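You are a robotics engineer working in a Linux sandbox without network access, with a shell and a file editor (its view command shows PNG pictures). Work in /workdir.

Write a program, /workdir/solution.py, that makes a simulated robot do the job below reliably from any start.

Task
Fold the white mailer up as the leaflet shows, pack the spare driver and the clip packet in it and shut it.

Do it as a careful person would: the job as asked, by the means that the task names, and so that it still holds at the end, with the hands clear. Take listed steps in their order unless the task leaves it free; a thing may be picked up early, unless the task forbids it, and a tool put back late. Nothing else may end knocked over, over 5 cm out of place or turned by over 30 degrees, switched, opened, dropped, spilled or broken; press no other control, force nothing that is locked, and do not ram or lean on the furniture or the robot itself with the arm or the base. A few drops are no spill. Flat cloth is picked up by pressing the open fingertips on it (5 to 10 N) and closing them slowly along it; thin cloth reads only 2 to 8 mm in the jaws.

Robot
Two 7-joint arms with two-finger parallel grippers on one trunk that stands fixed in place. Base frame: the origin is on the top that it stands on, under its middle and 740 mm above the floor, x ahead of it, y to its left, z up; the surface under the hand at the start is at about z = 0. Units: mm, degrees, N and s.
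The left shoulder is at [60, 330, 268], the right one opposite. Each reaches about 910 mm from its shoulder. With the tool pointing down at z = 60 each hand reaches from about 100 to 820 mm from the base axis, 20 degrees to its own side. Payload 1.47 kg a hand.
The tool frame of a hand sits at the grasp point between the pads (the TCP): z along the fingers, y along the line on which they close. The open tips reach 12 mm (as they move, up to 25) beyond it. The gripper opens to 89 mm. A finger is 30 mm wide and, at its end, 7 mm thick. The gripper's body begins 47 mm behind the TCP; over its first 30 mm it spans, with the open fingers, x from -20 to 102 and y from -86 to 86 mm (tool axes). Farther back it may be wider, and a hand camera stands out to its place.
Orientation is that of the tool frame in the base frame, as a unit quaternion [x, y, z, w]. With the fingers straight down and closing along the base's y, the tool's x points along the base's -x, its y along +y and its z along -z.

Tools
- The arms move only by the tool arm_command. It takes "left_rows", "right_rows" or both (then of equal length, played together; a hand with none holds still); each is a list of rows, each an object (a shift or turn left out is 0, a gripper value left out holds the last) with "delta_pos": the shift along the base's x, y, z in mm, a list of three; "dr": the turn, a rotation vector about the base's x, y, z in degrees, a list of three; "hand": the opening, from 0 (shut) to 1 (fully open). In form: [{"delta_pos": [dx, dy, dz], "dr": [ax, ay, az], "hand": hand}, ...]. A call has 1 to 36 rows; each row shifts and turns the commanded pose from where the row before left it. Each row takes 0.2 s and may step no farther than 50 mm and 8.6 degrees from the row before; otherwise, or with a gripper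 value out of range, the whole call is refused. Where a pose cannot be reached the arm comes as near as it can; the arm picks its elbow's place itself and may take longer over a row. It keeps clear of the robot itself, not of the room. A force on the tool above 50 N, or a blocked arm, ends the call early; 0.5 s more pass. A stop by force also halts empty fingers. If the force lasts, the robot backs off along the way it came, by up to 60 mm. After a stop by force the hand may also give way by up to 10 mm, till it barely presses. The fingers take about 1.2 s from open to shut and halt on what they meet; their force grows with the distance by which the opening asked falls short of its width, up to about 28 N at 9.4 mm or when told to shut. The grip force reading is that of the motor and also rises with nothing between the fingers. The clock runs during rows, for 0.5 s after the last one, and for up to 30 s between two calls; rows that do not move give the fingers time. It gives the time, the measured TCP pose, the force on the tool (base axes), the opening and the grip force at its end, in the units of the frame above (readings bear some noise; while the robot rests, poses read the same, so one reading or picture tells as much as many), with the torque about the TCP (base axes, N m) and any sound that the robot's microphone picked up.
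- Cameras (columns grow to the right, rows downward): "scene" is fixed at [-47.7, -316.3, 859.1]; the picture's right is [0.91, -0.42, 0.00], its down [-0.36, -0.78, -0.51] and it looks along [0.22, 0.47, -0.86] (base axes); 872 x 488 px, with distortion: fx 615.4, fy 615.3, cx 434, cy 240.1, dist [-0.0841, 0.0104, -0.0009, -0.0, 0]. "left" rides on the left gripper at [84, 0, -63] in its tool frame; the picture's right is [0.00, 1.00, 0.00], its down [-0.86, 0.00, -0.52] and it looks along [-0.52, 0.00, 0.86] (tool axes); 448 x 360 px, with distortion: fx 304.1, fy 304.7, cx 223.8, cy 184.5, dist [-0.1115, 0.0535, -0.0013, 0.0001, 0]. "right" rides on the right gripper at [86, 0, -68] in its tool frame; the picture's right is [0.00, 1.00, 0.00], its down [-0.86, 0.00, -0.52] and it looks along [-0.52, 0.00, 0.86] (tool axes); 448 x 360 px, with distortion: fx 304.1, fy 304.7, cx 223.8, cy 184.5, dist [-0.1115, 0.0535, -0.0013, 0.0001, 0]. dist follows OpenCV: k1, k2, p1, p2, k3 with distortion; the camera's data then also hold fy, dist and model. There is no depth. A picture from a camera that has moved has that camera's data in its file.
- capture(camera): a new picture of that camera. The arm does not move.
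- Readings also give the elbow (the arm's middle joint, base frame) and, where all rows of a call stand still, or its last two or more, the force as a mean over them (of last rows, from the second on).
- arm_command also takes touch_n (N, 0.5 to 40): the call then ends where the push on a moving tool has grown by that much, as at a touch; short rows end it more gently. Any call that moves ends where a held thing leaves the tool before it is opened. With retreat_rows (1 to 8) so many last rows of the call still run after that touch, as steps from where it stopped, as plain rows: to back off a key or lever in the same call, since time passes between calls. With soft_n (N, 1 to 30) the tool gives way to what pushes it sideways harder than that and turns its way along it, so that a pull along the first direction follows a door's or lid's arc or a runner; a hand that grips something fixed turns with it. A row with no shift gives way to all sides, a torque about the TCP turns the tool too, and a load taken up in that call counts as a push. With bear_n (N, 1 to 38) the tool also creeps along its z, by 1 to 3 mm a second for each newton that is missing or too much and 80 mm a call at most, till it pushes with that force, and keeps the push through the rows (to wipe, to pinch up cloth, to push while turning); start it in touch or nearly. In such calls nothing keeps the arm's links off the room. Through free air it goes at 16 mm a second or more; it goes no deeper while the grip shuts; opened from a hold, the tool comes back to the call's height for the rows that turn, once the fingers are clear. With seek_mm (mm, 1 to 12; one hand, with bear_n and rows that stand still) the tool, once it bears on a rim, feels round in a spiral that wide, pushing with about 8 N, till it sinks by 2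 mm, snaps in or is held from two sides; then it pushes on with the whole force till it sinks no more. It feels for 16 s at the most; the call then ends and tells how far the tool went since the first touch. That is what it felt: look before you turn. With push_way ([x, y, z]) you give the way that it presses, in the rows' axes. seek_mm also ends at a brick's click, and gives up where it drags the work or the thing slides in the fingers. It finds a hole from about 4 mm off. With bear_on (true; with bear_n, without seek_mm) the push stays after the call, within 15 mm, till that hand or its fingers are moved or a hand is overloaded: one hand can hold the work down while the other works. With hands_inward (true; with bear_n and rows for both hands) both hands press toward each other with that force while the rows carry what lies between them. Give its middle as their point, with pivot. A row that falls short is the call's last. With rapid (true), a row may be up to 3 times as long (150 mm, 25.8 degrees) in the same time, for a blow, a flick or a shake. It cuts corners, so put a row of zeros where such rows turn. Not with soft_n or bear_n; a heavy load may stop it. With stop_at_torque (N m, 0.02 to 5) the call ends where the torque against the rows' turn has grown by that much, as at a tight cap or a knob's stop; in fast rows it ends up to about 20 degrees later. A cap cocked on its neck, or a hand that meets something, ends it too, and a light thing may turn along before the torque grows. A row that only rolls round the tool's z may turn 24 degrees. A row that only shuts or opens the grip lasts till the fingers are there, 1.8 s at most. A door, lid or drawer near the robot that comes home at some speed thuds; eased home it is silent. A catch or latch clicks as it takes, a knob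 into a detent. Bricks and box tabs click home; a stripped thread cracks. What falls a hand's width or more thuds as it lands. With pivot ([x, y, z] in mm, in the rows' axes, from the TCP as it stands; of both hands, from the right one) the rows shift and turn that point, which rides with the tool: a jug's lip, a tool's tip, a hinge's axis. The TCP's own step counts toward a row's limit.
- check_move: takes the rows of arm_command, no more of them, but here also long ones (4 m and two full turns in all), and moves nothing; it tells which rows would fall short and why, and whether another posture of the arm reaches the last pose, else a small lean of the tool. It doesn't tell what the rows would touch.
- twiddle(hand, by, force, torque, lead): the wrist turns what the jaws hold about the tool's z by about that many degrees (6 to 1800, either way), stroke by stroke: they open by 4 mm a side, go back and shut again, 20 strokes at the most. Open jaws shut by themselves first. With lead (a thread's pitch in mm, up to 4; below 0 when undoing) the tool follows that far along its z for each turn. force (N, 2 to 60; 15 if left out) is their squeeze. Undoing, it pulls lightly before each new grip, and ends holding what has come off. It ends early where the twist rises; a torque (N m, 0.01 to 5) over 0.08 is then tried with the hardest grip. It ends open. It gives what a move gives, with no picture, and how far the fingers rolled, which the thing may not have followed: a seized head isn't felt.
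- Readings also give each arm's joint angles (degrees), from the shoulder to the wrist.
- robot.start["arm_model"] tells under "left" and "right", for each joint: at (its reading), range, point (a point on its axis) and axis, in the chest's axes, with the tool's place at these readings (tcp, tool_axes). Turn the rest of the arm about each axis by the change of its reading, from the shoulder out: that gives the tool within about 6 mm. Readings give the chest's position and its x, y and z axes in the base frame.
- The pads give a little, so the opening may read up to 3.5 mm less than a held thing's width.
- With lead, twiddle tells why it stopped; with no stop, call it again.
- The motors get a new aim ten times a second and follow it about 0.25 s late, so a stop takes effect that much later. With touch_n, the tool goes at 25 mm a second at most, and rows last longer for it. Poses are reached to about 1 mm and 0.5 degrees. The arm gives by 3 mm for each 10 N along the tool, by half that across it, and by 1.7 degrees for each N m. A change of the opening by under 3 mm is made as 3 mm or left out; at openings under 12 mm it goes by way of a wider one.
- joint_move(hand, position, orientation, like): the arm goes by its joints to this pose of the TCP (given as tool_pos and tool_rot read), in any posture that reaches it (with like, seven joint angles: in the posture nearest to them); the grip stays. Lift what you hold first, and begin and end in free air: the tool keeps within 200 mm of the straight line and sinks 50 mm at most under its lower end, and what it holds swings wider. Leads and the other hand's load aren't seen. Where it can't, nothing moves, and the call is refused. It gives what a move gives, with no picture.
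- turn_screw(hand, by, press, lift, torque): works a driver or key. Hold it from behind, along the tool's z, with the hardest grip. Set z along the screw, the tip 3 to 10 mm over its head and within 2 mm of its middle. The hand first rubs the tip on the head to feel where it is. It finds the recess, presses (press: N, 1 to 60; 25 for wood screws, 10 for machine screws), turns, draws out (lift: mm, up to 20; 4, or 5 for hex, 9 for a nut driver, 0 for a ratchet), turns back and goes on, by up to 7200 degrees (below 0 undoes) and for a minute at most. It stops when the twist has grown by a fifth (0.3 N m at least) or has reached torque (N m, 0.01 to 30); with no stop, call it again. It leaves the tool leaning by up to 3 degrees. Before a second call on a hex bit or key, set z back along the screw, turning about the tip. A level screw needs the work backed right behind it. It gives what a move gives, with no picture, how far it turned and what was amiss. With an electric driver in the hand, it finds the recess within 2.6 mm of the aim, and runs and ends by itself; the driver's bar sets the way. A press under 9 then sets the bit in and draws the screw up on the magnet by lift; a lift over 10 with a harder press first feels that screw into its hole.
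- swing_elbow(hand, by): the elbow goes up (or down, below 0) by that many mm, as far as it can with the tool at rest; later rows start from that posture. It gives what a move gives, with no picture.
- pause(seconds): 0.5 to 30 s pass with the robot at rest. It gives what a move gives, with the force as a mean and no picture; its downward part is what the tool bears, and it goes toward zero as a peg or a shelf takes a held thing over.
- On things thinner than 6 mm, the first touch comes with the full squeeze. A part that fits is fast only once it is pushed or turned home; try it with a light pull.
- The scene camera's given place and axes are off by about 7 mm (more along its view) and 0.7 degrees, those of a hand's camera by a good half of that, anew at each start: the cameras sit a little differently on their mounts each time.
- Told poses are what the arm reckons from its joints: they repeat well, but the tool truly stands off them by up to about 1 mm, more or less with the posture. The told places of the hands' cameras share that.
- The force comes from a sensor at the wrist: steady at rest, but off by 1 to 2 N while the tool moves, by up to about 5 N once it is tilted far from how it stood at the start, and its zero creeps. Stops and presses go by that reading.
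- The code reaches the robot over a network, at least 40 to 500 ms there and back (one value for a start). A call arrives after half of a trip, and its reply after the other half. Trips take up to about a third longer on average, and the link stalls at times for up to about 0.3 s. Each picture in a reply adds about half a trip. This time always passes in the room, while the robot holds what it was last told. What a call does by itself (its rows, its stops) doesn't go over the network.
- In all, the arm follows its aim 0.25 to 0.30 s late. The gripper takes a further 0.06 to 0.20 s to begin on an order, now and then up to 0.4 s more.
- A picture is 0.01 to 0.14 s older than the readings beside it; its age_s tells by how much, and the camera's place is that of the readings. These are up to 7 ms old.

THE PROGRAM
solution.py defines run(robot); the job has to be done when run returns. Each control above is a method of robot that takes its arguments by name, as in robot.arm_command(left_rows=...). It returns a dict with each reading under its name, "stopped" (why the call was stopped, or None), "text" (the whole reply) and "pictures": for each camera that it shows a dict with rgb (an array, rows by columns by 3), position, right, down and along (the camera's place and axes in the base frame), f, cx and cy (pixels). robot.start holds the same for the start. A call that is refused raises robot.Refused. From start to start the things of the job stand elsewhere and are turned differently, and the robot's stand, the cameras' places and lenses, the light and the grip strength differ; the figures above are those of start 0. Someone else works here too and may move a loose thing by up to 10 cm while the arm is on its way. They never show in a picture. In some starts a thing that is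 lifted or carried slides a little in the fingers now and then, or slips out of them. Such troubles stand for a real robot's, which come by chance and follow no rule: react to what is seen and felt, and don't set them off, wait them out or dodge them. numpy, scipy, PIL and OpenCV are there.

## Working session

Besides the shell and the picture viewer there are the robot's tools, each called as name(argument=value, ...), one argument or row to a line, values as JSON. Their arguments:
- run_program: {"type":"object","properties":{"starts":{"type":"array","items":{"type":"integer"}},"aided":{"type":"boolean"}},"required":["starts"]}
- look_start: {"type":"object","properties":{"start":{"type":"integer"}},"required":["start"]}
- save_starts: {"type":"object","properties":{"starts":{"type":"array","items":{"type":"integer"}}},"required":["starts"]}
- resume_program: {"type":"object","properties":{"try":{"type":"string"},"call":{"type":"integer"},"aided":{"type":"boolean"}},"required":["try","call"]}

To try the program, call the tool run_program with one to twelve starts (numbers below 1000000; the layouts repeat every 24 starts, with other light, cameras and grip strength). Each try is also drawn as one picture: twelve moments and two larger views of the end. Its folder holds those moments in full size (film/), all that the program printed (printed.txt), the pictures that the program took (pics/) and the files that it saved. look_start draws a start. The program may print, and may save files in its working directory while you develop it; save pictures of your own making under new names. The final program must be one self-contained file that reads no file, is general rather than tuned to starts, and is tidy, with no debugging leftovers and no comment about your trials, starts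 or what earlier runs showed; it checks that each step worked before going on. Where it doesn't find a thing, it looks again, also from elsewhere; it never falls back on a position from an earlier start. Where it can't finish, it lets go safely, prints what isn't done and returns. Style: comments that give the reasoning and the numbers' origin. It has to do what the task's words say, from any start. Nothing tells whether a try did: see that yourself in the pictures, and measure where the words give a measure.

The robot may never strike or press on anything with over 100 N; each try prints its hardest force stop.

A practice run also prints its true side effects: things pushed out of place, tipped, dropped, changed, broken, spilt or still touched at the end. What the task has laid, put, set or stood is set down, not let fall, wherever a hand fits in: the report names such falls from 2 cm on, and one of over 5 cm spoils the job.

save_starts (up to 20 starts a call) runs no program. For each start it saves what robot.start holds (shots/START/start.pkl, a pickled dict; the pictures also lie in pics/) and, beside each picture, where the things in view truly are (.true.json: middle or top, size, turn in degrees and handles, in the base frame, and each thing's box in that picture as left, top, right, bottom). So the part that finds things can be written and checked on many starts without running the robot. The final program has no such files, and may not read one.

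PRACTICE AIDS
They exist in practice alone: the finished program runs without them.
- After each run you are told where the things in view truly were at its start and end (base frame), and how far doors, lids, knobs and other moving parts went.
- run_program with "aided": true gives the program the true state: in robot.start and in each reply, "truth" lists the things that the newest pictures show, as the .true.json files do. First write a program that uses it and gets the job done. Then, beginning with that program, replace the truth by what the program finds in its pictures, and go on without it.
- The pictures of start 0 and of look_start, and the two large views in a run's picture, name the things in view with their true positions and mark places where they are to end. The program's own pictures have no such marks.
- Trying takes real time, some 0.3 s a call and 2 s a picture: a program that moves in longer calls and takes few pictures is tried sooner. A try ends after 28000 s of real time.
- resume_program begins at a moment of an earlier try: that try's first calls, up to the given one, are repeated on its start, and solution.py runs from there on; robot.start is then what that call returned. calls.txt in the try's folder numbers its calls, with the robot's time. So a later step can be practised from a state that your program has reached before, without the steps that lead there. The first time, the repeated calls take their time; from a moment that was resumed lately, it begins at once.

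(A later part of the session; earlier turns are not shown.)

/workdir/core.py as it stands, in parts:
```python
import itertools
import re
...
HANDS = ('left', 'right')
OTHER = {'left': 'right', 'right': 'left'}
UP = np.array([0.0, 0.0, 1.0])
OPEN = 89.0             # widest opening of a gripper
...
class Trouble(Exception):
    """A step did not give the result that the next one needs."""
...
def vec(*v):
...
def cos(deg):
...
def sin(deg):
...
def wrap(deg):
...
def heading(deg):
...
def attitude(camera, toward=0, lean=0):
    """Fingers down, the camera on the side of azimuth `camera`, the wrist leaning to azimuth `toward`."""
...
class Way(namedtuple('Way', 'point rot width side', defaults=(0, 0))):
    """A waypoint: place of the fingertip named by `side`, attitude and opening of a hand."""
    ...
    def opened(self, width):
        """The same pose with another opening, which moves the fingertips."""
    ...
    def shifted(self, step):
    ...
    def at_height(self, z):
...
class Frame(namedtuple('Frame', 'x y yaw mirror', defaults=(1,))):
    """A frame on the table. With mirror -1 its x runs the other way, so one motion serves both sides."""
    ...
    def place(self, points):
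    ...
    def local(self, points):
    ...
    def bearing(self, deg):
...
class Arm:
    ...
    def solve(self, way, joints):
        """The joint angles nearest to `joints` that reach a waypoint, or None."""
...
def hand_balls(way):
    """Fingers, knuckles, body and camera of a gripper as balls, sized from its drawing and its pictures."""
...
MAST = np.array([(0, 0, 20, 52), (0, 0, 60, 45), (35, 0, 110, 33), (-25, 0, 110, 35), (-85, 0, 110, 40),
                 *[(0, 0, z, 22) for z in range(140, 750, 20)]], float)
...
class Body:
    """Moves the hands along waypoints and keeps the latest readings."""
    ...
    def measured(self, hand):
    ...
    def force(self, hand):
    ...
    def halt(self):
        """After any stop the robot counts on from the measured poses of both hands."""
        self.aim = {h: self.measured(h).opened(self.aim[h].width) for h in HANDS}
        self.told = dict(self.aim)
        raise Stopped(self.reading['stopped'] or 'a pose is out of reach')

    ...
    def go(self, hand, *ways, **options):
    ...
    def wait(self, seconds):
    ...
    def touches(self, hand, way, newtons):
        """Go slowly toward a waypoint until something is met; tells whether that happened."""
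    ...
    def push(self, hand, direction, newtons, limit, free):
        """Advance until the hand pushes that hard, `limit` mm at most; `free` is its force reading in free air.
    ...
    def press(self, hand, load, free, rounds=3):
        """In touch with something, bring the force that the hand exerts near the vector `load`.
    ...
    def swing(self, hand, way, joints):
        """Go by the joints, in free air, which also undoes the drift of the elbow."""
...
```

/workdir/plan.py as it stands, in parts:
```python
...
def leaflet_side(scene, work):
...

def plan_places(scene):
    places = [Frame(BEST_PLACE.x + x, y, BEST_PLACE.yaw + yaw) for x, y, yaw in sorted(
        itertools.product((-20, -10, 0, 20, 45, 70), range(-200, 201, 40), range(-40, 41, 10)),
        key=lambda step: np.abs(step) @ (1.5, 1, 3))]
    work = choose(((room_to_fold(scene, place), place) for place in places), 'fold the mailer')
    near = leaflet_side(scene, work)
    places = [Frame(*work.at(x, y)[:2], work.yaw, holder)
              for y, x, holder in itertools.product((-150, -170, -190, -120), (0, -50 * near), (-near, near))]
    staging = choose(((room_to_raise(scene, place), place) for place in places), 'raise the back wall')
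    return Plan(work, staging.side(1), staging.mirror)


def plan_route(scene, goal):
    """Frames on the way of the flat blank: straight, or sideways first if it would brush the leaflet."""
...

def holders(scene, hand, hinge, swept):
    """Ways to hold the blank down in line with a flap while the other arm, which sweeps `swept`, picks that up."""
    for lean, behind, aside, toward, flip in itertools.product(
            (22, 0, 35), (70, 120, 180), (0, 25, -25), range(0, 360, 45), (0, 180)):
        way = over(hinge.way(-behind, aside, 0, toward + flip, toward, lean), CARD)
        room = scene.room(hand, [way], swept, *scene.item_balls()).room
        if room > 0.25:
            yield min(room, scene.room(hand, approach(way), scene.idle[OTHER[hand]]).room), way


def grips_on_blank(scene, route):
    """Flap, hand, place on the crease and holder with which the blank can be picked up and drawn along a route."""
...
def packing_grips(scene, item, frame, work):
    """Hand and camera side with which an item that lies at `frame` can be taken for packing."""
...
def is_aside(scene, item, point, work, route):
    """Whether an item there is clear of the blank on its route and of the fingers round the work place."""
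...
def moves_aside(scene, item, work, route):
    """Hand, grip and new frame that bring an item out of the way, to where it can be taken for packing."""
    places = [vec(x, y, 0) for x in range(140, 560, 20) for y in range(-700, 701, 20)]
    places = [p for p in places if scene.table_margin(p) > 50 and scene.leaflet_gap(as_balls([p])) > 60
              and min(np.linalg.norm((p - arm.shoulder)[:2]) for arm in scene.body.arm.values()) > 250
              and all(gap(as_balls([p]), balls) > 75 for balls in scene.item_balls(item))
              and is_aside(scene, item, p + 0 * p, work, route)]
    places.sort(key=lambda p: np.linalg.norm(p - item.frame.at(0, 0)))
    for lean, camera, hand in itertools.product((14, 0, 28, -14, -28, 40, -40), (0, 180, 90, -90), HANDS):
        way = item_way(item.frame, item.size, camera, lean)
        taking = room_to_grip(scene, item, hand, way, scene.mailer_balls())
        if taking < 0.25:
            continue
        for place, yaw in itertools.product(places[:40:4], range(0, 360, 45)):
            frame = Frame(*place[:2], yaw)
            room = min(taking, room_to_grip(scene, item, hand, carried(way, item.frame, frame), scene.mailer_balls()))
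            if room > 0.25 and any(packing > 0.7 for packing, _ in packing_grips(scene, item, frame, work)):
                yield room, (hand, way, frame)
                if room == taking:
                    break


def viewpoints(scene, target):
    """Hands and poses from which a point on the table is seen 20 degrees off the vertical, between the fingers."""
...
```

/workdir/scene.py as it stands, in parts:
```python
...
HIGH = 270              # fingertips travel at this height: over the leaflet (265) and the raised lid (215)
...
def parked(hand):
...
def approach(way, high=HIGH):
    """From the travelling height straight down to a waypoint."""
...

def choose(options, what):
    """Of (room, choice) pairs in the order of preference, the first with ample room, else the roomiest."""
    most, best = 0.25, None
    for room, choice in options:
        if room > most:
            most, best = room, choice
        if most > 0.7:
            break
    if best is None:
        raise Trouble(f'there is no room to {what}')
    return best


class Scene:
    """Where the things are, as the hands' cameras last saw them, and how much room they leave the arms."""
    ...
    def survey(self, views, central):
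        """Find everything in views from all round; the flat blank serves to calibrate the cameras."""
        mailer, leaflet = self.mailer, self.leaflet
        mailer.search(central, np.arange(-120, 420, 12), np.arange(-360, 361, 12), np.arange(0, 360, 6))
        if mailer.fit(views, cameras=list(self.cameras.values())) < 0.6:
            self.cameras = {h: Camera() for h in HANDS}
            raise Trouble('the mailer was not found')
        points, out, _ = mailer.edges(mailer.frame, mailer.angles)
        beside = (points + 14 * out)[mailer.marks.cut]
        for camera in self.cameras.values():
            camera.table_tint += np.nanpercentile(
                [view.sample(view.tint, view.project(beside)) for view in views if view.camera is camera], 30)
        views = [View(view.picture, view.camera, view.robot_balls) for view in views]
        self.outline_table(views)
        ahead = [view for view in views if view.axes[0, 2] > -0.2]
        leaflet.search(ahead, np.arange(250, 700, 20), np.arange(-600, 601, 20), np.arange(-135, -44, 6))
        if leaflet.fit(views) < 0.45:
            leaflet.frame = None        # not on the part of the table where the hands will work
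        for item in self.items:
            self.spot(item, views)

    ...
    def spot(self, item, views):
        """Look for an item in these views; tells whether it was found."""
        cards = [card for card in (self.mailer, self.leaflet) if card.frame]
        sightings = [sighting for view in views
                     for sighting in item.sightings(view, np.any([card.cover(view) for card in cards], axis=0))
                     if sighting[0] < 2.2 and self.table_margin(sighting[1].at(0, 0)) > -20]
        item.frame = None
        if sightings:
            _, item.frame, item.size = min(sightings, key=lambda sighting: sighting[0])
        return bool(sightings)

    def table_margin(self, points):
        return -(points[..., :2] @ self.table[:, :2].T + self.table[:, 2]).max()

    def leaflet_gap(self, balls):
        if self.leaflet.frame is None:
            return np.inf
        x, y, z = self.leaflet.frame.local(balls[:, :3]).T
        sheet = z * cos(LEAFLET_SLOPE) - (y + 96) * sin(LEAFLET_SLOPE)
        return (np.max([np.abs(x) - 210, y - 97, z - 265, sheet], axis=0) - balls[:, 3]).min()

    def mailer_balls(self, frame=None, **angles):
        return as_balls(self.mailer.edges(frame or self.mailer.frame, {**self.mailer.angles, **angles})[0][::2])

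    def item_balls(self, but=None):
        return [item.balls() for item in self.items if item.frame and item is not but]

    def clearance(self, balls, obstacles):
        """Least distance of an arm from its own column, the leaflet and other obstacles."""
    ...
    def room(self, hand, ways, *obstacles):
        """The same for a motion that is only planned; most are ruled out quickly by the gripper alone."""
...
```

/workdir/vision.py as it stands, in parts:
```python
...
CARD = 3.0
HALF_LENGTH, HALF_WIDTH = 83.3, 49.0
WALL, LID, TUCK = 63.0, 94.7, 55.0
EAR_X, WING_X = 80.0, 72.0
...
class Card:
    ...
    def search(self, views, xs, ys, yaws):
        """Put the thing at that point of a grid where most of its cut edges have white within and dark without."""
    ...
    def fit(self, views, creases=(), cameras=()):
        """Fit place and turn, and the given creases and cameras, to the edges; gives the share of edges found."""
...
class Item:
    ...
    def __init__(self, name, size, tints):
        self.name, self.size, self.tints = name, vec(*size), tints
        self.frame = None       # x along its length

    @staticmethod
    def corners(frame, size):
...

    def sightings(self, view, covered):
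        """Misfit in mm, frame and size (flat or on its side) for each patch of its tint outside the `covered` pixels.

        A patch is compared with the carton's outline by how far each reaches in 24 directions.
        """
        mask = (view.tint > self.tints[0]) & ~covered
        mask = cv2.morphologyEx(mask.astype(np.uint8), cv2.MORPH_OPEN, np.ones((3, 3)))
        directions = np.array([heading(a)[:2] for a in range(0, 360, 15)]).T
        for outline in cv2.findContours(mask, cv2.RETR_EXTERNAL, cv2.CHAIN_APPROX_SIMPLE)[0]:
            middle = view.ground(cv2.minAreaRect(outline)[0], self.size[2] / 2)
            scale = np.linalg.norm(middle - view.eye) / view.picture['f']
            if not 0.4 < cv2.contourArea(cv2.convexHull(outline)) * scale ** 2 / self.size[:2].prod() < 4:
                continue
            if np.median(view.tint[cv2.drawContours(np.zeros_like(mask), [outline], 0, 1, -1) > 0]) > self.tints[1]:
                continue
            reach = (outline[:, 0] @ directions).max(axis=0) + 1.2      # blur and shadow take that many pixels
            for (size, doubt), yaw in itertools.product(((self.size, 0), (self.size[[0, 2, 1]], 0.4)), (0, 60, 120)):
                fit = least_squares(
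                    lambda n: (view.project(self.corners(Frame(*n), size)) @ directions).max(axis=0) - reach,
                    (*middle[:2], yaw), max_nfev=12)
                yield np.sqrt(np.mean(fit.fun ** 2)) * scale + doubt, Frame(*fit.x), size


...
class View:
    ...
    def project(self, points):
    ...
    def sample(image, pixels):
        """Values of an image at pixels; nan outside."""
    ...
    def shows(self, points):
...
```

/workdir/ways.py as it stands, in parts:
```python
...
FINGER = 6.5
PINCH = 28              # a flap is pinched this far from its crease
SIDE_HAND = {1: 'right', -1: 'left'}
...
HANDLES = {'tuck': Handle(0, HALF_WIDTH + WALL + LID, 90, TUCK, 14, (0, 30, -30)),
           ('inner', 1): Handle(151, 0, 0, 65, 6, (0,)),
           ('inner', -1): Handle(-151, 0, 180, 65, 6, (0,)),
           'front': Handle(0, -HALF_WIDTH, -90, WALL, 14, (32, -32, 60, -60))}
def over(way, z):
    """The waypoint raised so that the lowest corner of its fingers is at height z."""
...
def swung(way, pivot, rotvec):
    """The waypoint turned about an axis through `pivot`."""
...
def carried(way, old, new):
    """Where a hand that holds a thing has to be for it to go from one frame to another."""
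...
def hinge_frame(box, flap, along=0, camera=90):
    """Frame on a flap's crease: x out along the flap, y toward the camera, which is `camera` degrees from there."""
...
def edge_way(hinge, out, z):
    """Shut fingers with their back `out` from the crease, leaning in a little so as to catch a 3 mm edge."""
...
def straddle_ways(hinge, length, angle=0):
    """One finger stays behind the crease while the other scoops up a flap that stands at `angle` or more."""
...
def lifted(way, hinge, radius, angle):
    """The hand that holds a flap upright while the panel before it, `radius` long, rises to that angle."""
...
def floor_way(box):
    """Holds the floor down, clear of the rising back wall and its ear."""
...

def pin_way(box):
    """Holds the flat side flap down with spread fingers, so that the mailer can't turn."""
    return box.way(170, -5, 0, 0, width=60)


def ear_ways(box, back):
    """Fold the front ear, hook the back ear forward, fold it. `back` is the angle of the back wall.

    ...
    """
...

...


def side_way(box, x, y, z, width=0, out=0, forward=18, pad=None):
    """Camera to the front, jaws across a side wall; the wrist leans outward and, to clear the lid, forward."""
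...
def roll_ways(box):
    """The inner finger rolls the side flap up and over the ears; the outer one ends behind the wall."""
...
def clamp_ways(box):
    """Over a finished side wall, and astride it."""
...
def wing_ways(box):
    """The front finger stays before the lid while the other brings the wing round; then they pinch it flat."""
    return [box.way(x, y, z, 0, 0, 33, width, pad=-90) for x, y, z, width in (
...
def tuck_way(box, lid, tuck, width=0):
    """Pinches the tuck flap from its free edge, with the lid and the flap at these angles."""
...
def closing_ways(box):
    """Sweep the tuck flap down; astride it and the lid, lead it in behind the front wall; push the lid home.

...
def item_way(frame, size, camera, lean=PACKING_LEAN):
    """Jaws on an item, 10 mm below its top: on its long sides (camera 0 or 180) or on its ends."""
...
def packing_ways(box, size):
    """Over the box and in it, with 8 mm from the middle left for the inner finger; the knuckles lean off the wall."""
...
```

```bash
cd /workdir && python3 - <<'E'
s=open('scene.py').read()
s=s.replace("def choose(options, what):","def choose(options, what, ample=0.7):").replace("if most > 0.7:","if most > ample:")
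open('scene.py','w').write(s)
s=open('plan.py').read()
s=s.replace("for place in places), 'fold the mailer')","for place in places), 'fold the mailer', 0.45)").replace("p + 0 * p","p")
s=s.replace('''def plan_places''','''def room_at_front(scene, box):
    """Room for the far hand to pick up the front wall while the hand of this side holds the floor."""
    hinge = hinge_frame(box, 'front', -32, -90)
    return scene.room(SIDE_HAND[-box.mirror], approach(edge_way(hinge, WALL + 8, 0)),
                      hand_balls(brace_way(box))).room


def plan_places''')
open('plan.py','w').write(s)
s=open('ways.py').read()
s=s.replace('''def pin_way''','''def brace_way(box):
    """Holds the floor down in line with the far hand's push on the edge of the front wall."""
    return box.way(-30, 6, 0, 5, 30, 16)


def pin_way''')
open('ways.py','w').write(s)
E
cat > hands.py <<'E'


# ------------------------------------------------------------------ handling

Hold = namedtuple('Hold', 'name end')       # what a hand holds, and what it has to do before it can rise


class Worker:
    """The skills that the steps share: getting about, looking, holding down, picking up."""

    def __init__(self, robot):
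        self.body = Body(robot)
        self.scene = Scene(self.body)
        self.mailer = self.scene.mailer
        self.holds = {}

    def box(self, side):
        return self.mailer.frame.side(side)

    # -------------------------------------------------------------- getting about

    def rise(self, hand, high=HIGH):
        if hand in self.holds:
            self.holds.pop(hand).end()
        if self.body.aim[hand].point[2] < high - 15:
            self.body.go(hand, self.body.aim[hand].at_height(high), speed=220)

    def posture(self, hand, ways):
        joints = self.scene.posture(hand, ways, np.vstack([MAST, self.body.balls(OTHER[hand])])).joints
        if joints is None:
            raise Trouble('a pose is out of reach')
        return joints

    def hover(self, hand, way, *later):
        """Go high above a waypoint, in a posture that also serves for the later ones."""
        self.rise(hand)
        if abs(self.body.aim[hand].width - way.width) > 1:
            self.body.grip(hand, way.width)
        ways = [*approach(way), *later]
        self.body.swing(hand, ways[0], self.posture(hand, ways))

    def travel(self, hand, way, *later):
        self.hover(hand, way, *later)
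        self.body.go(hand, way, speed=200)

    def park(self, hand):
        if np.linalg.norm(self.body.aim[hand].point - parked(hand).point) > 1:
            self.hover(hand, parked(hand))

    def let_go(self):
        """Get both hands clear from wherever a step was broken off, the one that holds the mailer last."""
        for hand in sorted(HANDS, key=lambda h: h in self.holds):
            with contextlib.suppress(Trouble):
                aim = self.body.aim[hand]
                if hand not in self.holds and aim.point[2] < HIGH - 15:
                    self.body.grip(hand, min(OPEN, self.body.width(hand) + 16))
                    self.body.go(hand, self.body.aim[hand].shifted(-aim.rot[:, 2] * 45), speed=50)
            with contextlib.suppress(Trouble):
                self.rise(hand)
        for hand in HANDS * 2:      # one may have to make way before the other can go
            with contextlib.suppress(Trouble):
                self.park(hand)

    # -------------------------------------------------------------- looking

    def glances(self, target, count):
        """Yields views of a point on the table from up to `count` sides."""
        for hand, way in itertools.islice(viewpoints(self.scene, target), count):
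            self.park(OTHER[hand])
            self.hover(hand, way)
            yield self.scene.view(hand)

    def find(self, item):
        """Look for an item where it was last seen, then all over the table."""
        targets = [vec(x, s * y, 0) for x, y in ((280, 170), (30, 190), (300, 460), (60, 560), (480, 200))
                   for s in (1, -1)]
        if item.frame:
            last = item.frame.at(0, 0)
            targets = sorted([last, *targets], key=lambda target: np.linalg.norm(target - last))
        for count, target in itertools.product((1, 3), targets):
            if self.scene.table_margin(target) > -60:
                if any(self.scene.spot(item, [view]) for view in self.glances(target, count)):
                    return
        raise Trouble(f'the {item.name} was not found')

    def look(self, hand, *creases):
        """Measure the mailer's place and some of its creases from where a hand is."""
        if not self.scene.track([self.scene.view(hand)], creases):
            raise Trouble('the mailer is not as expected')

    def inspect(self, side, camera, *creases):
        """The same from above, with the camera beside the mailer (0) or before it (-90)."""
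        hand, box = SIDE_HAND[side], self.box(side)
        self.hover(hand, box.way(*((95, 0) if camera == 0 else (60, -15)), HIGH, camera, width=OPEN))
        self.look(hand, *creases)

    # -------------------------------------------------------------- holding

    def hold(self, hand, way, newtons, brace=0, name='down'):
        """Press fingertips on flat card; `brace` is a sideways force against the push that is to come."""
        body = self.body
        if self.holds.get(hand, [None])[0] == name != 'down':
            return
        self.travel(hand, over(way, CARD + 8))
        free = body.force(hand)
        self.holds[hand] = Hold(name, lambda: None)
        body.go(hand, body.aim[hand].shifted(-UP * 10), speed=50)
        if not body.push(hand, -UP, newtons * 0.8, 30, free):
            raise Trouble('the holding hand found no table')
        body.press(hand, brace - UP * newtons, free)

    def pin(self, side):
        self.hold(SIDE_HAND[side], pin_way(self.box(side)), 30, name='pin')

    def clamp(self, side):
        """Hold the box by a finished side wall, which is three layers thick."""
        body, hand, box = self.body, SIDE_HAND[side], self.box(side)
        above, astride = clamp_ways(box)

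        def end():
            body.grip(hand, above.width)
            body.go(hand, above, side_way(box, 200, -38, 110, above.width, forward=10))

        if self.holds.get(hand, [None])[0] == 'clamp':
            return
        self.travel(hand, above, astride)
        body.go(hand, astride, touch_n=10)
        self.holds[hand] = Hold('clamp', end)
        if not 2 * CARD < body.grip(hand, 0) < 4.5 * CARD:
            raise Trouble('the side wall is not in the jaws')

    # -------------------------------------------------------------- flaps

    def pry(self, hand, hinge, flap):
        """Lift a flap off the table by pushing on its edge and rising; gives the crease's frame as it was felt."""
        body, length, load = self.body, HANDLES[flap].length, HANDLES[flap].load
        inward = -heading(hinge.bearing(0))

        def back_of(way):
            return hinge.local(way.point) - vec(FINGER, 0, 0)

        self.travel(hand, edge_way(hinge, length + 8, 10), *straddle_ways(hinge, length)[-1:])
        free = body.force(hand)
        body.go(hand, edge_way(hinge, length + 8, 1), speed=40)
        body.push(hand, -UP, 2.5, 8, free)
        table = back_of(body.measured(hand))[2] + 0.1
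        body.go(hand, edge_way(hinge, length + 8, table), edge_way(hinge, length - 1, table), speed=30)
        if not (body.push(hand, inward, load * 0.45, 12, free)
                and body.press(hand, inward * load - UP, free) @ inward > load * 0.6):
            raise Trouble('the edge of the flap was not felt')
        crease = back_of(body.measured(hand))[0] - length
        radius = back_of(body.aim[hand])[0] - crease       # less than the flap's length: that keeps up the push
        body.go(hand, *[lifted(body.aim[hand], hinge, radius, angle) for angle in range(10, 61, 10)], speed=60)
        held = np.linalg.norm(body.force(hand) - free) > load * 0.25
        hinge = Frame(*hinge.at(crease, 0)[:2], hinge.yaw, hinge.mirror)
        body.go(hand, edge_way(hinge, length * 0.75, length * 0.8), edge_way(hinge, length + 8, length * 0.6),
                edge_way(hinge, length + 8, length + 5), speed=60)
        if not held:
            raise Trouble('the flap slid off the finger')
        return hinge

    def take_flap(self, hand, hinge, flap, angle=0):
        """Pinch a flap that no longer lies flat, upright."""
        ways = straddle_ways(hinge, HANDLES[flap].length, angle)
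        self.body.go(hand, *ways[:2], speed=100)
        self.body.go(hand, *ways[2:], speed=60)
        self.pinch(hand)
        return self.body.aim[hand]

    def pinch(self, hand, layers=1):
        if abs(self.body.grip(hand, 0) - layers * CARD - 0.5) > CARD * 0.65:
            raise Trouble('the flap is not in the jaws')

    # -------------------------------------------------------------- items

    def pick(self, item, hand, way):
        """Take an item, after a last look from just above it; 7 mm of squeeze make about 20 N."""
        body, wide = self.body, way.opened(min(OPEN, way.width + 30))
        self.travel(hand, wide.shifted(UP * 45), wide)
        if not item.lies_in(self.scene.view(hand)):
            raise Trouble(f'the {item.name} has been moved')
        body.go(hand, wide.shifted(UP * 22))
        body.go(hand, wide, touch_n=8)
        body.grip(hand, way.width - 7)
        self.check_held(item, hand, way)

    def check_held(self, item, hand, way):
        if abs(self.body.width(hand) - way.width) > 4.5:
            raise Trouble(f'the {item.name} is not in the jaws')

    def carry(self, item, hand, *ways):
        """Bring the item in the hand to the first waypoint, at the least height at which the way is free."""
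        body, arm = self.body, self.body.arm[hand]
        obstacles = np.vstack([MAST, body.balls(OTHER[hand]), self.scene.mailer_balls()])
        for high in (100, 160, HIGH):
            path = [*approach(ways[0], high), *ways[1:]]
            begin, end = arm.solve(body.aim[hand].at_height(high), body.joints(hand)), self.posture(hand, path)
            if begin is not None and all(
                    self.scene.clearance(balls, obstacles) > 22 and balls[4:, 2].min() > 60
                    for balls in (arm.balls(joints, OPEN) for joints in np.linspace(begin, end, 12)[1:-1])):
                break
        self.rise(hand, high)
        self.check_held(item, hand, ways[0])
        body.swing(hand, path[0], end)
        body.go(hand, ways[0].opened(body.aim[hand].width))
        self.check_held(item, hand, ways[0])

    def set_down(self, item, hand, way, clear):
        """Lower the item in the hand until it stands, which should be at `way`, and open the jaws by `clear`."""
        body = self.body
        low = way.opened(body.aim[hand].width)
        body.go(hand, low.shifted(UP * 14), speed=50)
        body.touches(hand, low.shifted(-UP * 3), 4)
        self.check_held(item, hand, way)
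        body.grip(hand, min(OPEN, way.width + clear))

    def shift(self, item, hand, grip, ways, clear):
        """Take an item to the last of `ways`; if that can't be done while it is still held, put it back."""
        self.pick(item, hand, grip)
        try:
            self.carry(item, hand, *ways)
            self.set_down(item, hand, ways[-1], clear)
        except Trouble:
            if self.body.width(hand) > grip.width - 4.5:
                self.carry(item, hand, grip.shifted(UP * 40), grip)
                self.set_down(item, hand, grip, 30)
            raise
E
cat > job.py <<'E'


# ------------------------------------------------------------------ the job

class Job(Worker):
    """The steps of the leaflet. Each begins from what is seen, so that it can be done again if its check fails."""

    def __init__(self, robot):
        super().__init__(robot)
        self.plan = None
        self.near = 1           # the side of the mailer that is nearer to the leaflet

    def steps(self):
        driver, clips = self.scene.items
        return [('find the things', self.survey),
                ('draw the blank out', self.fetch),
                ('fold up the back wall', self.fold_back),
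                ('fold up the front wall', self.fold_front),
                ('fold in the first ears', lambda: self.fold_ears(self.near)),
                ('fold in the other ears', lambda: self.fold_ears(-self.near)),
                ('roll the first side wall in', lambda: self.fold_side(self.near, self.stand_walls)),
                ('roll the other side wall in', lambda: self.fold_side(-self.near, self.clamp)),
                ('pack the spare driver', lambda: self.pack(driver, self.near)),
                ('pack the clip packet', lambda: self.pack(clips, -self.near)),
                ('fold in the first wing', lambda: self.fold_wing(self.near)),
                ('fold in the other wing', lambda: self.fold_wing(-self.near)),
                ('fold the tuck flap', lambda: self.fold_tuck(-self.near)),
                ('shut the lid', lambda: self.shut_lid(-self.near))]

    def survey(self):
        """Each hand looks at its end of the table and, from four sides, at the middle."""
        views, central = [], []
        for hand in HANDS:
            self.rise(hand, HIGH + 40)
        outside = {h: Way(vec(290, -s * 540, HIGH + 50), attitude(0), OPEN) for s, h in SIDE_HAND.items()}
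        for hand in HANDS:
            self.hover(hand, outside[hand])
            views.append(self.scene.view(hand))
        for s, hand in SIDE_HAND.items():
            for x, y, camera in ((270, 120, 90), (280, 40, 0), (230, -60, -90), (270, 0, 180)):
                self.hover(hand, Way(vec(x, -s * y, HIGH + 30), attitude(-s * camera), OPEN))
                views.append(self.scene.view(hand))
            central.append(views[-3])
            self.park(hand)
        self.scene.survey(views, central)
        for item in self.scene.items:
            if not item.frame:
                self.find(item)
        self.plan = plan_places(self.scene)
        self.near = leaflet_side(self.scene, self.plan.work)

    def find_blank(self, *creases):
        views = []
        for view in self.glances(self.mailer.frame.at(0, 110), 3):
            views.append(view)
            if self.scene.track(views, creases):
                return
        raise Trouble('the mailer was not found')

    def put_aside(self, item, route):
        """Move an item if it is in the way or can't be taken for packing where it lies; tells whether it did."""
        scene, work = self.scene, self.plan.work
        if (is_aside(scene, item, item.frame.at(0, 0), work, route)
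                and any(room > 0.5 for room, _ in packing_grips(scene, item, item.frame, work))):
            return False
        hand, grip, frame = choose(moves_aside(scene, item, work, route), f'take the {item.name}')
        goal = carried(grip, item.frame, frame)
        item.doubted = True
        self.park(OTHER[hand])
        self.shift(item, hand, grip, [goal.shifted(UP * 40), goal], 30)
        item.frame = frame
        return True

    def make_way(self, item, route):
        for _ in range(3):
            if item.doubted:
                self.find(item)
            if not self.put_aside(item, route):
                return
        raise Trouble(f'the {item.name} is still in the way')

    def fetch(self):
        """Bring the flat blank to the staging place, and leave its tuck flap raised as a handle."""
        staging, work = self.plan.staging, self.plan.work
        for _ in range(4):
            route = plan_route(self.scene, staging)
            for item in self.scene.items:
                self.make_way(item, [self.mailer.frame, *route, Frame(*np.mean([staging[:3], work[:3]], axis=0))])
            self.find_blank(*[flap for flap in HANDLES if self.mailer.angles[flap]])
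            blank = self.mailer.frame
            if (np.linalg.norm(staging.local(blank.at(0, 0))) < 12 and abs(wrap(blank.yaw - staging.yaw)) < 4
                    and self.mailer.angles['tuck'] > 25):
                return
            self.draw_blank(route)
        raise Trouble('the blank does not come to its place')

    def draw_blank(self, route):
        body, blank = self.body, self.mailer.frame
        flap, hand, along, camera, holder = choose(grips_on_blank(self.scene, route), 'pick up the blank')
        hinge, angle = hinge_frame(blank, flap, along, camera), self.mailer.angles[flap]
        self.park(hand)
        self.hold(OTHER[hand], holder, 25, heading(hinge.bearing(0)) * HANDLES[flap].load * 0.3)
        self.hover(hand, edge_way(hinge, HANDLES[flap].length + 8, 10))
        self.look(hand)
        if np.linalg.norm(hinge.local(hinge_frame(self.mailer.frame, flap, along).at(0, 0))) > 6:
            raise Trouble('the blank has been moved')
        self.mailer.angles[flap] = 45
        if angle < 20:
            hinge, angle = self.pry(hand, hinge_frame(self.mailer.frame, flap, along, camera), flap), 0
        else:
            self.travel(hand, straddle_ways(hinge, HANDLES[flap].length)[0])
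        grip = self.take_flap(hand, hinge, flap, max(0, angle - 10)).shifted(UP * 6)
        body.go(hand, grip)
        self.withdraw(OTHER[hand])
        if flap != 'tuck' and self.mailer.angles['tuck'] < 25:
            route = short_of(route, blank)
        body.go(hand, *[carried(grip, blank, frame) for frame in route], speed=100, spin=25)
        self.mailer.frame = route[-1]
        body.grip(hand, 40)

    def withdraw(self, hand):
        """Take away a holding hand that is close to the other: back along its fingers, so that it leans clear."""
        del self.holds[hand]
        aim = self.body.aim[hand]
        self.body.go(hand, aim.at_height(25), aim.at_height(25).shifted(-aim.rot[:, 2] * 70))
        self.park(hand)

    def fold_back(self):
        """Lift back wall and lid together by the tuck flap, go on to the work place, and crease the wall there.

        A crease that is held for some seconds keeps 0.58 of its angle, so the wall is taken to its stop at 136.
        """
        body, side, work = self.body, self.plan.holder, self.plan.work
        hand, radius = SIDE_HAND[-side], WALL + LID
        box = self.box(side)
        hinge, angle = hinge_frame(box, 'tuck', 30), self.mailer.angles['tuck'] - 8
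        self.park(hand)
        self.hold(OTHER[hand], floor_way(box), 20)
        self.travel(hand, *straddle_ways(hinge, TUCK, angle))
        grip = self.take_flap(hand, hinge, 'tuck', angle).shifted(UP * 5)
        body.go(hand, *[lifted(grip, hinge, radius, a) for a in range(8, 89, 8)], speed=120)
        body.wait(2)
        body.go(hand, *[lifted(grip, hinge, radius, a) for a in range(80, 55, -8)], speed=120)
        del self.holds[OTHER[hand]]
        body.go(OTHER[hand], body.aim[OTHER[hand]].at_height(60), box.way(130, -12, 160, 0))
        body.go(hand, carried(body.aim[hand], box, work), speed=80)
        grip, self.mailer.frame = carried(grip, box, work), work
        box = self.box(side)
        hinge = hinge_frame(box, 'tuck', 30)

        def over_floor(angle):
            # Past the vertical the hand leans along, or the tuck flap would be bent back too far.
            way = lifted(grip, hinge, radius, angle).shifted(-heading(box.bearing(90)) * max(0, angle - 90) * 0.1)
            return swung(way, way.point - UP * PINCH, heading(box.yaw) * max(0, angle - 104) / 2)

        self.pin(side)
        body.go(hand, *map(over_floor, range(64, 121, 8)), speed=120)
        body.go(hand, *map(over_floor, (128, 136, 141)), speed=50)
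        body.wait(8)
        body.go(hand, *map(over_floor, range(136, 79, -8)), speed=120)
        body.grip(hand, 60)
        self.mailer.angles.update(back=79, tuck=5)
        self.inspect(-side, 0, 'back')
        self.expect('the back wall', 'back', 65)

    def expect(self, what, crease, least):
        if self.mailer.angles[crease] < least:
            raise Trouble(f'{what} stands at only {self.mailer.angles[crease]:.0f} degrees')

    def fold_front(self):
        """Pick the front wall up by its edge, then push it over to 130 degrees with the side of a finger."""
        body = self.body
        side = choose(((room_at_front(self.scene, self.box(s)), s) for s in (-self.near, self.near)),
                      'raise the front wall')
        hand, box = SIDE_HAND[-side], self.box(side)
        if self.mailer.angles['front'] < 20:
            self.park(hand)
            self.hold(OTHER[hand], brace_way(box), 28, heading(box.bearing(-90)) * 6)
            self.pry(hand, hinge_frame(box, 'front', -32, -90), 'front')
            self.mailer.angles['front'] = 27
        self.pin(side)

        def at(y, z):
            return box.way(-32, y, z, 180)

        sweep = [at(-HALF_WIDTH - 42 * cos(a) - FINGER, CARD + 42 * sin(a)) for a in range(90, 143, 13)]
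        if body.aim[hand].point[2] > 100:
            self.travel(hand, at(-128, 80), *sweep)
        body.go(hand, at(-128, 80), at(-128, 10), at(-118, 14), at(-100, 28), at(-60, 40), speed=90)
        body.go(hand, *sweep, speed=60)
        body.wait(5)
        body.go(hand, *sweep[::-1], at(-85, 42), at(-85, 80), speed=60)
        self.mailer.angles['front'] = 74
        self.inspect(-side, 0, 'front', 'back')
        self.expect('the front wall', 'front', 62)

    def fold_ears(self, side):
        body, hand = self.body, SIDE_HAND[side]
        self.pin(-side)
        front, back, away = ear_ways(self.box(side), self.mailer.angles['back'])
        self.travel(hand, *front, *back)
        for ways in (front, back):
            body.go(hand, *ways, speed=70)
            body.wait(3)
        body.go(hand, *away, speed=70)
        ears = ('front ear', side), ('back ear', side)
        self.mailer.angles.update(dict.fromkeys(ears, 85), front=64, back=64)
        self.inspect(side, 0, 'front', 'back', *ears)
        for ear in ears:
            self.expect('an ear', ear, 70)

    def stand_walls(self, side):
        """Draw front and back wall upright by the ears of one side, and keep them so by pinching both ears."""
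        body, hand, box = self.body, SIDE_HAND[side], self.box(side)

        def at(y, z, lean):
            return side_way(box, EAR_X + 0.5, y, z, 30, forward=lean)

        self.pin(-side)
        self.travel(hand, at(32, 85, 0), at(0, 10, 27))
        for wall, lean in ((1, 0), (-1, 27)):
            body.go(hand, at(wall * 32, 29, lean), speed=80)
            body.grip(hand, 0)
            crease = box.at(0, wall * HALF_WIDTH, CARD / 2)
            body.go(hand, *[swung(body.aim[hand], crease, heading(box.yaw) * wall * a) for a in (9, 18, 27)], speed=40)
            body.wait(1)
            body.grip(hand, 30)
        body.go(hand, at(1, 27, 8))
        free = body.force(hand)
        body.grip(hand, 0)
        # The ears' tips stand 12 mm above the floor; pressing them down on it turns both walls upright.
        floor = body.measured(hand).point[2] - 11.8
        for _ in range(14):
            height = body.measured(hand).point[2] - floor
            if height < 0.7:
                break
            self.sink(hand, min(3, height * 0.6), free)
        body.press(hand, -UP * 5, free)
        self.holds[hand] = Hold('ears', lambda: body.grip(hand, 30))

    def sink(self, hand, depth, free):
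        """Go down, giving way to what pushes sideways."""
        step = (self.body.force(hand) - free) * vec(1, 1, 0) / 8 - UP * depth
        self.body.go(hand, self.body.aim[hand].shifted(step), speed=30)

    def fold_side(self, side, steady):
        """Crease the end of a side flap, roll the flap over the ears and press its tab into the slot."""
        body, hand, flap = self.body, SIDE_HAND[side], ('inner', 1)
        steady(-side)
        self.inspect(side, -90)
        box = self.box(side)
        hinge = self.pry(hand, hinge_frame(box, flap, 0, -90), flap)
        hinge = Frame(*hinge.at(0, 14)[:2], hinge.yaw, hinge.mirror)
        grip = self.take_flap(hand, hinge, flap)
        arc = [lifted(grip, hinge, HANDLES[flap].length, a) for a in range(12, 85, 12)]
        body.go(hand, *arc, speed=80)
        body.wait(2)
        body.go(hand, *arc[:2:-1], speed=80)
        body.grip(hand, 30)
        body.go(hand, body.aim[hand].at_height(135))
        body.go(hand, *roll_ways(box), speed=80)
        clicks = body.clicks
        for squeeze in (7, 0):
            # The tab snaps in at about 20 N; 38 N set the top of the wall square.
            body.grip(hand, squeeze)
            for _ in range(12):
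                lack = 38 - body.force(hand)[2]
                if lack < 3:
                    break
                self.sink(hand, min(3, lack / 3), 0)
            body.wait(3)
            body.go(hand, body.aim[hand].at_height(body.measured(hand).point[2] + 1))
            if body.clicks > clicks:
                break
        body.grip(hand, 40)
        body.go(hand, body.aim[hand].at_height(60), box.way(80, -14, 110, -90, width=40))
        if body.clicks == clicks:
            raise Trouble('the tab of the side wall did not click home')
        self.mailer.angles.update({(name, side): 90 for name in ('outer', 'rim', 'inner', 'front ear', 'back ear')},
                                  front=90, back=90)
        self.rise(OTHER[hand])
        self.park(OTHER[hand])
        self.inspect(side, -90)

    def pack(self, item, side):
        scene, body = self.scene, self.body
        item.doubted = True
        self.make_way(item, [])
        hand, camera = choose(packing_grips(scene, item, item.frame, self.mailer.frame), f'take the {item.name}')
        ways = packing_ways(self.box(side), item.size)
        self.park(OTHER[hand])
        self.shift(item, hand, item_way(item.frame, item.size, camera), ways, 6)
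        item.frame = None
        body.go(hand, body.aim[hand].shifted(-ways[-1].rot[:, 2] * 75), speed=80)
        self.inspect(1 if hand == 'right' else -1, -90)

    def fold_wing(self, side):
        """Fold a wing flat against the lid for a second; it springs back to 96 degrees."""
        body, hand = self.body, SIDE_HAND[side]
        self.park(hand)
        self.clamp(-side)
        self.inspect(side, 0)
        box = self.box(side)
        ways = wing_ways(box)
        self.travel(hand, *ways)
        body.go(hand, *ways[1:], speed=80)
        self.pinch(hand, 2)
        body.wait(1)
        body.go(hand, *[box.way(x, y, z, 0, 0, 33, width, pad=-90)
                        for x, y, z, width in ((57, 28, 124, 30), (80, 16, 120, 44), (130, 16, 120, 44))], speed=80)
        self.mailer.angles['wing', side] = 96
        self.inspect(side, 0, ('wing', side))
        self.expect('the wing', ('wing', side), 87)

    def fold_tuck(self, side):
        body, hand = self.body, SIDE_HAND[side]
        self.clamp(-side)
        box = self.box(side)
        # The lid gives way backward, as the hand can't lean over far enough by itself.
        bend = [tuck_way(box, -25 * t, 78 * t) for t in (0.25, 0.5, 0.75, 1)]
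        self.travel(hand, tuck_way(box, 0, 0, 60), *bend, *itertools.chain(*closing_ways(box)))
        self.pinch(hand)
        body.go(hand, *bend, speed=60)
        body.wait(5)
        body.go(hand, tuck_way(box, -14, 62), tuck_way(box, -4, 45), speed=60)
        body.grip(hand, 66)
        body.go(hand, box.way(44, 32, 185, 180, width=66), box.way(44, 32, 228, 180, width=66))
        self.mailer.angles['tuck'] = 35

    def shut_lid(self, side):
        body, hand = self.body, SIDE_HAND[side]
        self.clamp(-side)
        sweep, lead, home = closing_ways(self.box(side))
        if body.aim[hand].point[2] > HIGH - 15:
            self.travel(hand, *sweep, *lead, *home)
        body.go(hand, *sweep[:3], speed=80)
        free = body.force(hand)
        body.go(hand, *sweep[3:], speed=50)
        self.park(OTHER[hand])
        body.go(hand, *lead, *home, speed=50)
        body.push(hand, -UP, 12, 12, free)
        body.wait(5)
        body.go(hand, body.aim[hand].at_height(150))
        self.mailer.angles.update(lid=90, tuck=90)
        self.inspect(side, -90, 'lid')
        self.expect('the lid', 'lid', 86)

    def recover(self):
        self.let_go()
        if self.plan:
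            self.find_blank()


def run(robot):
    job = Job(robot)
    steps = job.steps()
    for index, (name, step) in enumerate(steps):
        for attempt in range(ATTEMPTS):
            try:
                if attempt:
                    job.recover()
                step()
                break
            except Trouble as trouble:
                print(f'Could not {name}: {trouble}.')
        else:
            print('Not done:', ', '.join(name for name, _ in steps[index:]))
            break
    job.let_go()
E
python3 - <<'E'
s=open('/workdir/core.py').read().replace("import itertools","import contextlib\nimport itertools",1); open('/workdir/core.py','w').write(s)
s=open('/workdir/job.py').read().replace("class Job(Worker)","ATTEMPTS = 3\n\n\nclass Job(Worker)"); open('/workdir/job.py','w').write(s)
s=open('/workdir/vision.py').read()
s=s.replace("        self.frame = None       # x along its length\n","        self.frame = None       # x along its length\n        self.doubted = False    # whether it may have moved since it was seen\n")
s=s.replace('''    def sightings(''','''    def lies_in(self, view):
        """Whether a view shows its tint all over the place where its top should be."""
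        top = np.array(list(itertools.product(np.linspace(-0.42, 0.42, 8), np.linspace(-0.36, 0.36, 5), [1])))
        top = self.frame.place(top * self.size)
        bare = view.shows(top) & (view.sample(view.tint, view.project(top)) < 0.07)
        return bare.sum() <= 4

    def sightings(''')
open('/workdir/vision.py','w').write(s)
s=open('/workdir/scene.py').read()
s=s.replace('''        item.frame = None
        if sightings:
            _, item.frame, item.size = min(sightings, key=lambda sighting: sighting[0])
        return bool(sightings)
''','''        if sightings:
            _, item.frame, item.size = min(sightings, key=lambda sighting: sighting[0])
            item.doubted = False
        return bool(sightings)

    def track(self, views, creases):
        """Measure the mailer anew, searching round its last place if it isn't there; tells whether it was found."""
        mailer = self.mailer
        last, angles = mailer.frame, mailer.angles
        if mailer.fit(views, creases) > 0.6:
            return True
        steps = np.arange(-120, 121, 10)
        mailer.angles = angles
        mailer.search(views, last.x + steps, last.y + steps, last.yaw + np.arange(-40, 41, 4))
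        if mailer.fit(views, creases) > 0.6:
            return True
        mailer.frame, mailer.angles = last, angles
        return False
''')
open('/workdir/scene.py','w').write(s)
s=open('/workdir/plan.py').read()
s=s.replace('''def holders(''','''def short_of(route, start):
    """The route changed so that it ends 40 mm early, where the flat tuck flap is well clear of the leaflet."""
    step = -heading(route[-1].yaw + 90) * 40 / len(route)
    return [Frame(*(frame[:3] + step * (index + 1))) for index, frame in enumerate(route)]


def holders(''').replace("short_of(route, start)","short_of(route)")
open('/workdir/plan.py','w').write(s)
s=open('/workdir/job.py').read().replace("short_of(route, blank)","short_of(route)"); open('/workdir/job.py','w').write(s)
E
python3 - <<'E'
import json,glob
for f in glob.glob('/workdir/shots/0/pics/*scene*.true.json'):
    for t in json.load(open(f))['things'][:4]: print(t)
import pickle
T=pickle.load(open('/workdir/runs/039_start26/survey.pkl','rb'))['T']; print(list(T)); print(T['tuck flap'],T['spare driver'])
E
cat runs/038_start24/calls.txt | sed -n '360,364p' | cut -c1-200
```

```text
{'name': 'white mailer', 'centre': [70.0, 152.0, 2.0], 'size': [166.0, 98.0, 3.0], 'yaw': -85.0, 'tilt': 0, 'foot_top_z': [0.0, 3.0], 'box': [331, 212, 434, 313]}
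{'name': 'spare driver', 'centre': [203.0, 370.0, 11.0], 'size': [74.0, 36.0, 22.0], 'yaw': -82.0, 'tilt': 0, 'foot_top_z': [0.0, 22.0], 'box': [384, 117, 423, 158]}
{'name': 'white mailer inside', 'top': [74.0, 152.0, 3.0], 'size': [122.0, 71.0], 'yaw': -85.0}
{'name': 'clip packet', 'centre': [217.0, -117.0, 9.0], 'size': [62.0, 42.0, 17.0], 'yaw': -59.0, 'tilt': 0, 'foot_top_z': [0.0, 17.0], 'box': [519, 346, 573, 387]}
['white mailer', 'spare driver', 'clip packet', 'leaflet', 'tuck flap', 'right lid wing', 'lid', 'left lid wing', 'right back ear', 'back wall', 'inside', 'left inner wall', 'left back ear', 'right outer wall', 'left outer wall', 'right wall top', 'right inner wall', 'right front ear']
{'name': 'white mailer tuck flap', 'centre': [296.0, 133.0, 2.0], 'handles': [[317.0, 131.0, 2.0]], 'moves': 'turns', 'axis': [-0.1, -0.99, 0.0], 'pivot': [269.0, 136.0, 2.0], 'now': -0.0, 'shut_open': [90.0, 0.0]} {'name': 'spare driver', 'centre': [256.0, 322.0, 11.0], 'size': [74.0, 36.0, 22.0], 'yaw': 6.0, 'tilt': 0, 'foot_top_z': [0.0, 22.0]}
360 661.5 s arm_command
361 663.0 s arm_command
362 664.5 s arm_command
363 665.5 s arm_command
364 668.3 s arm_command
```

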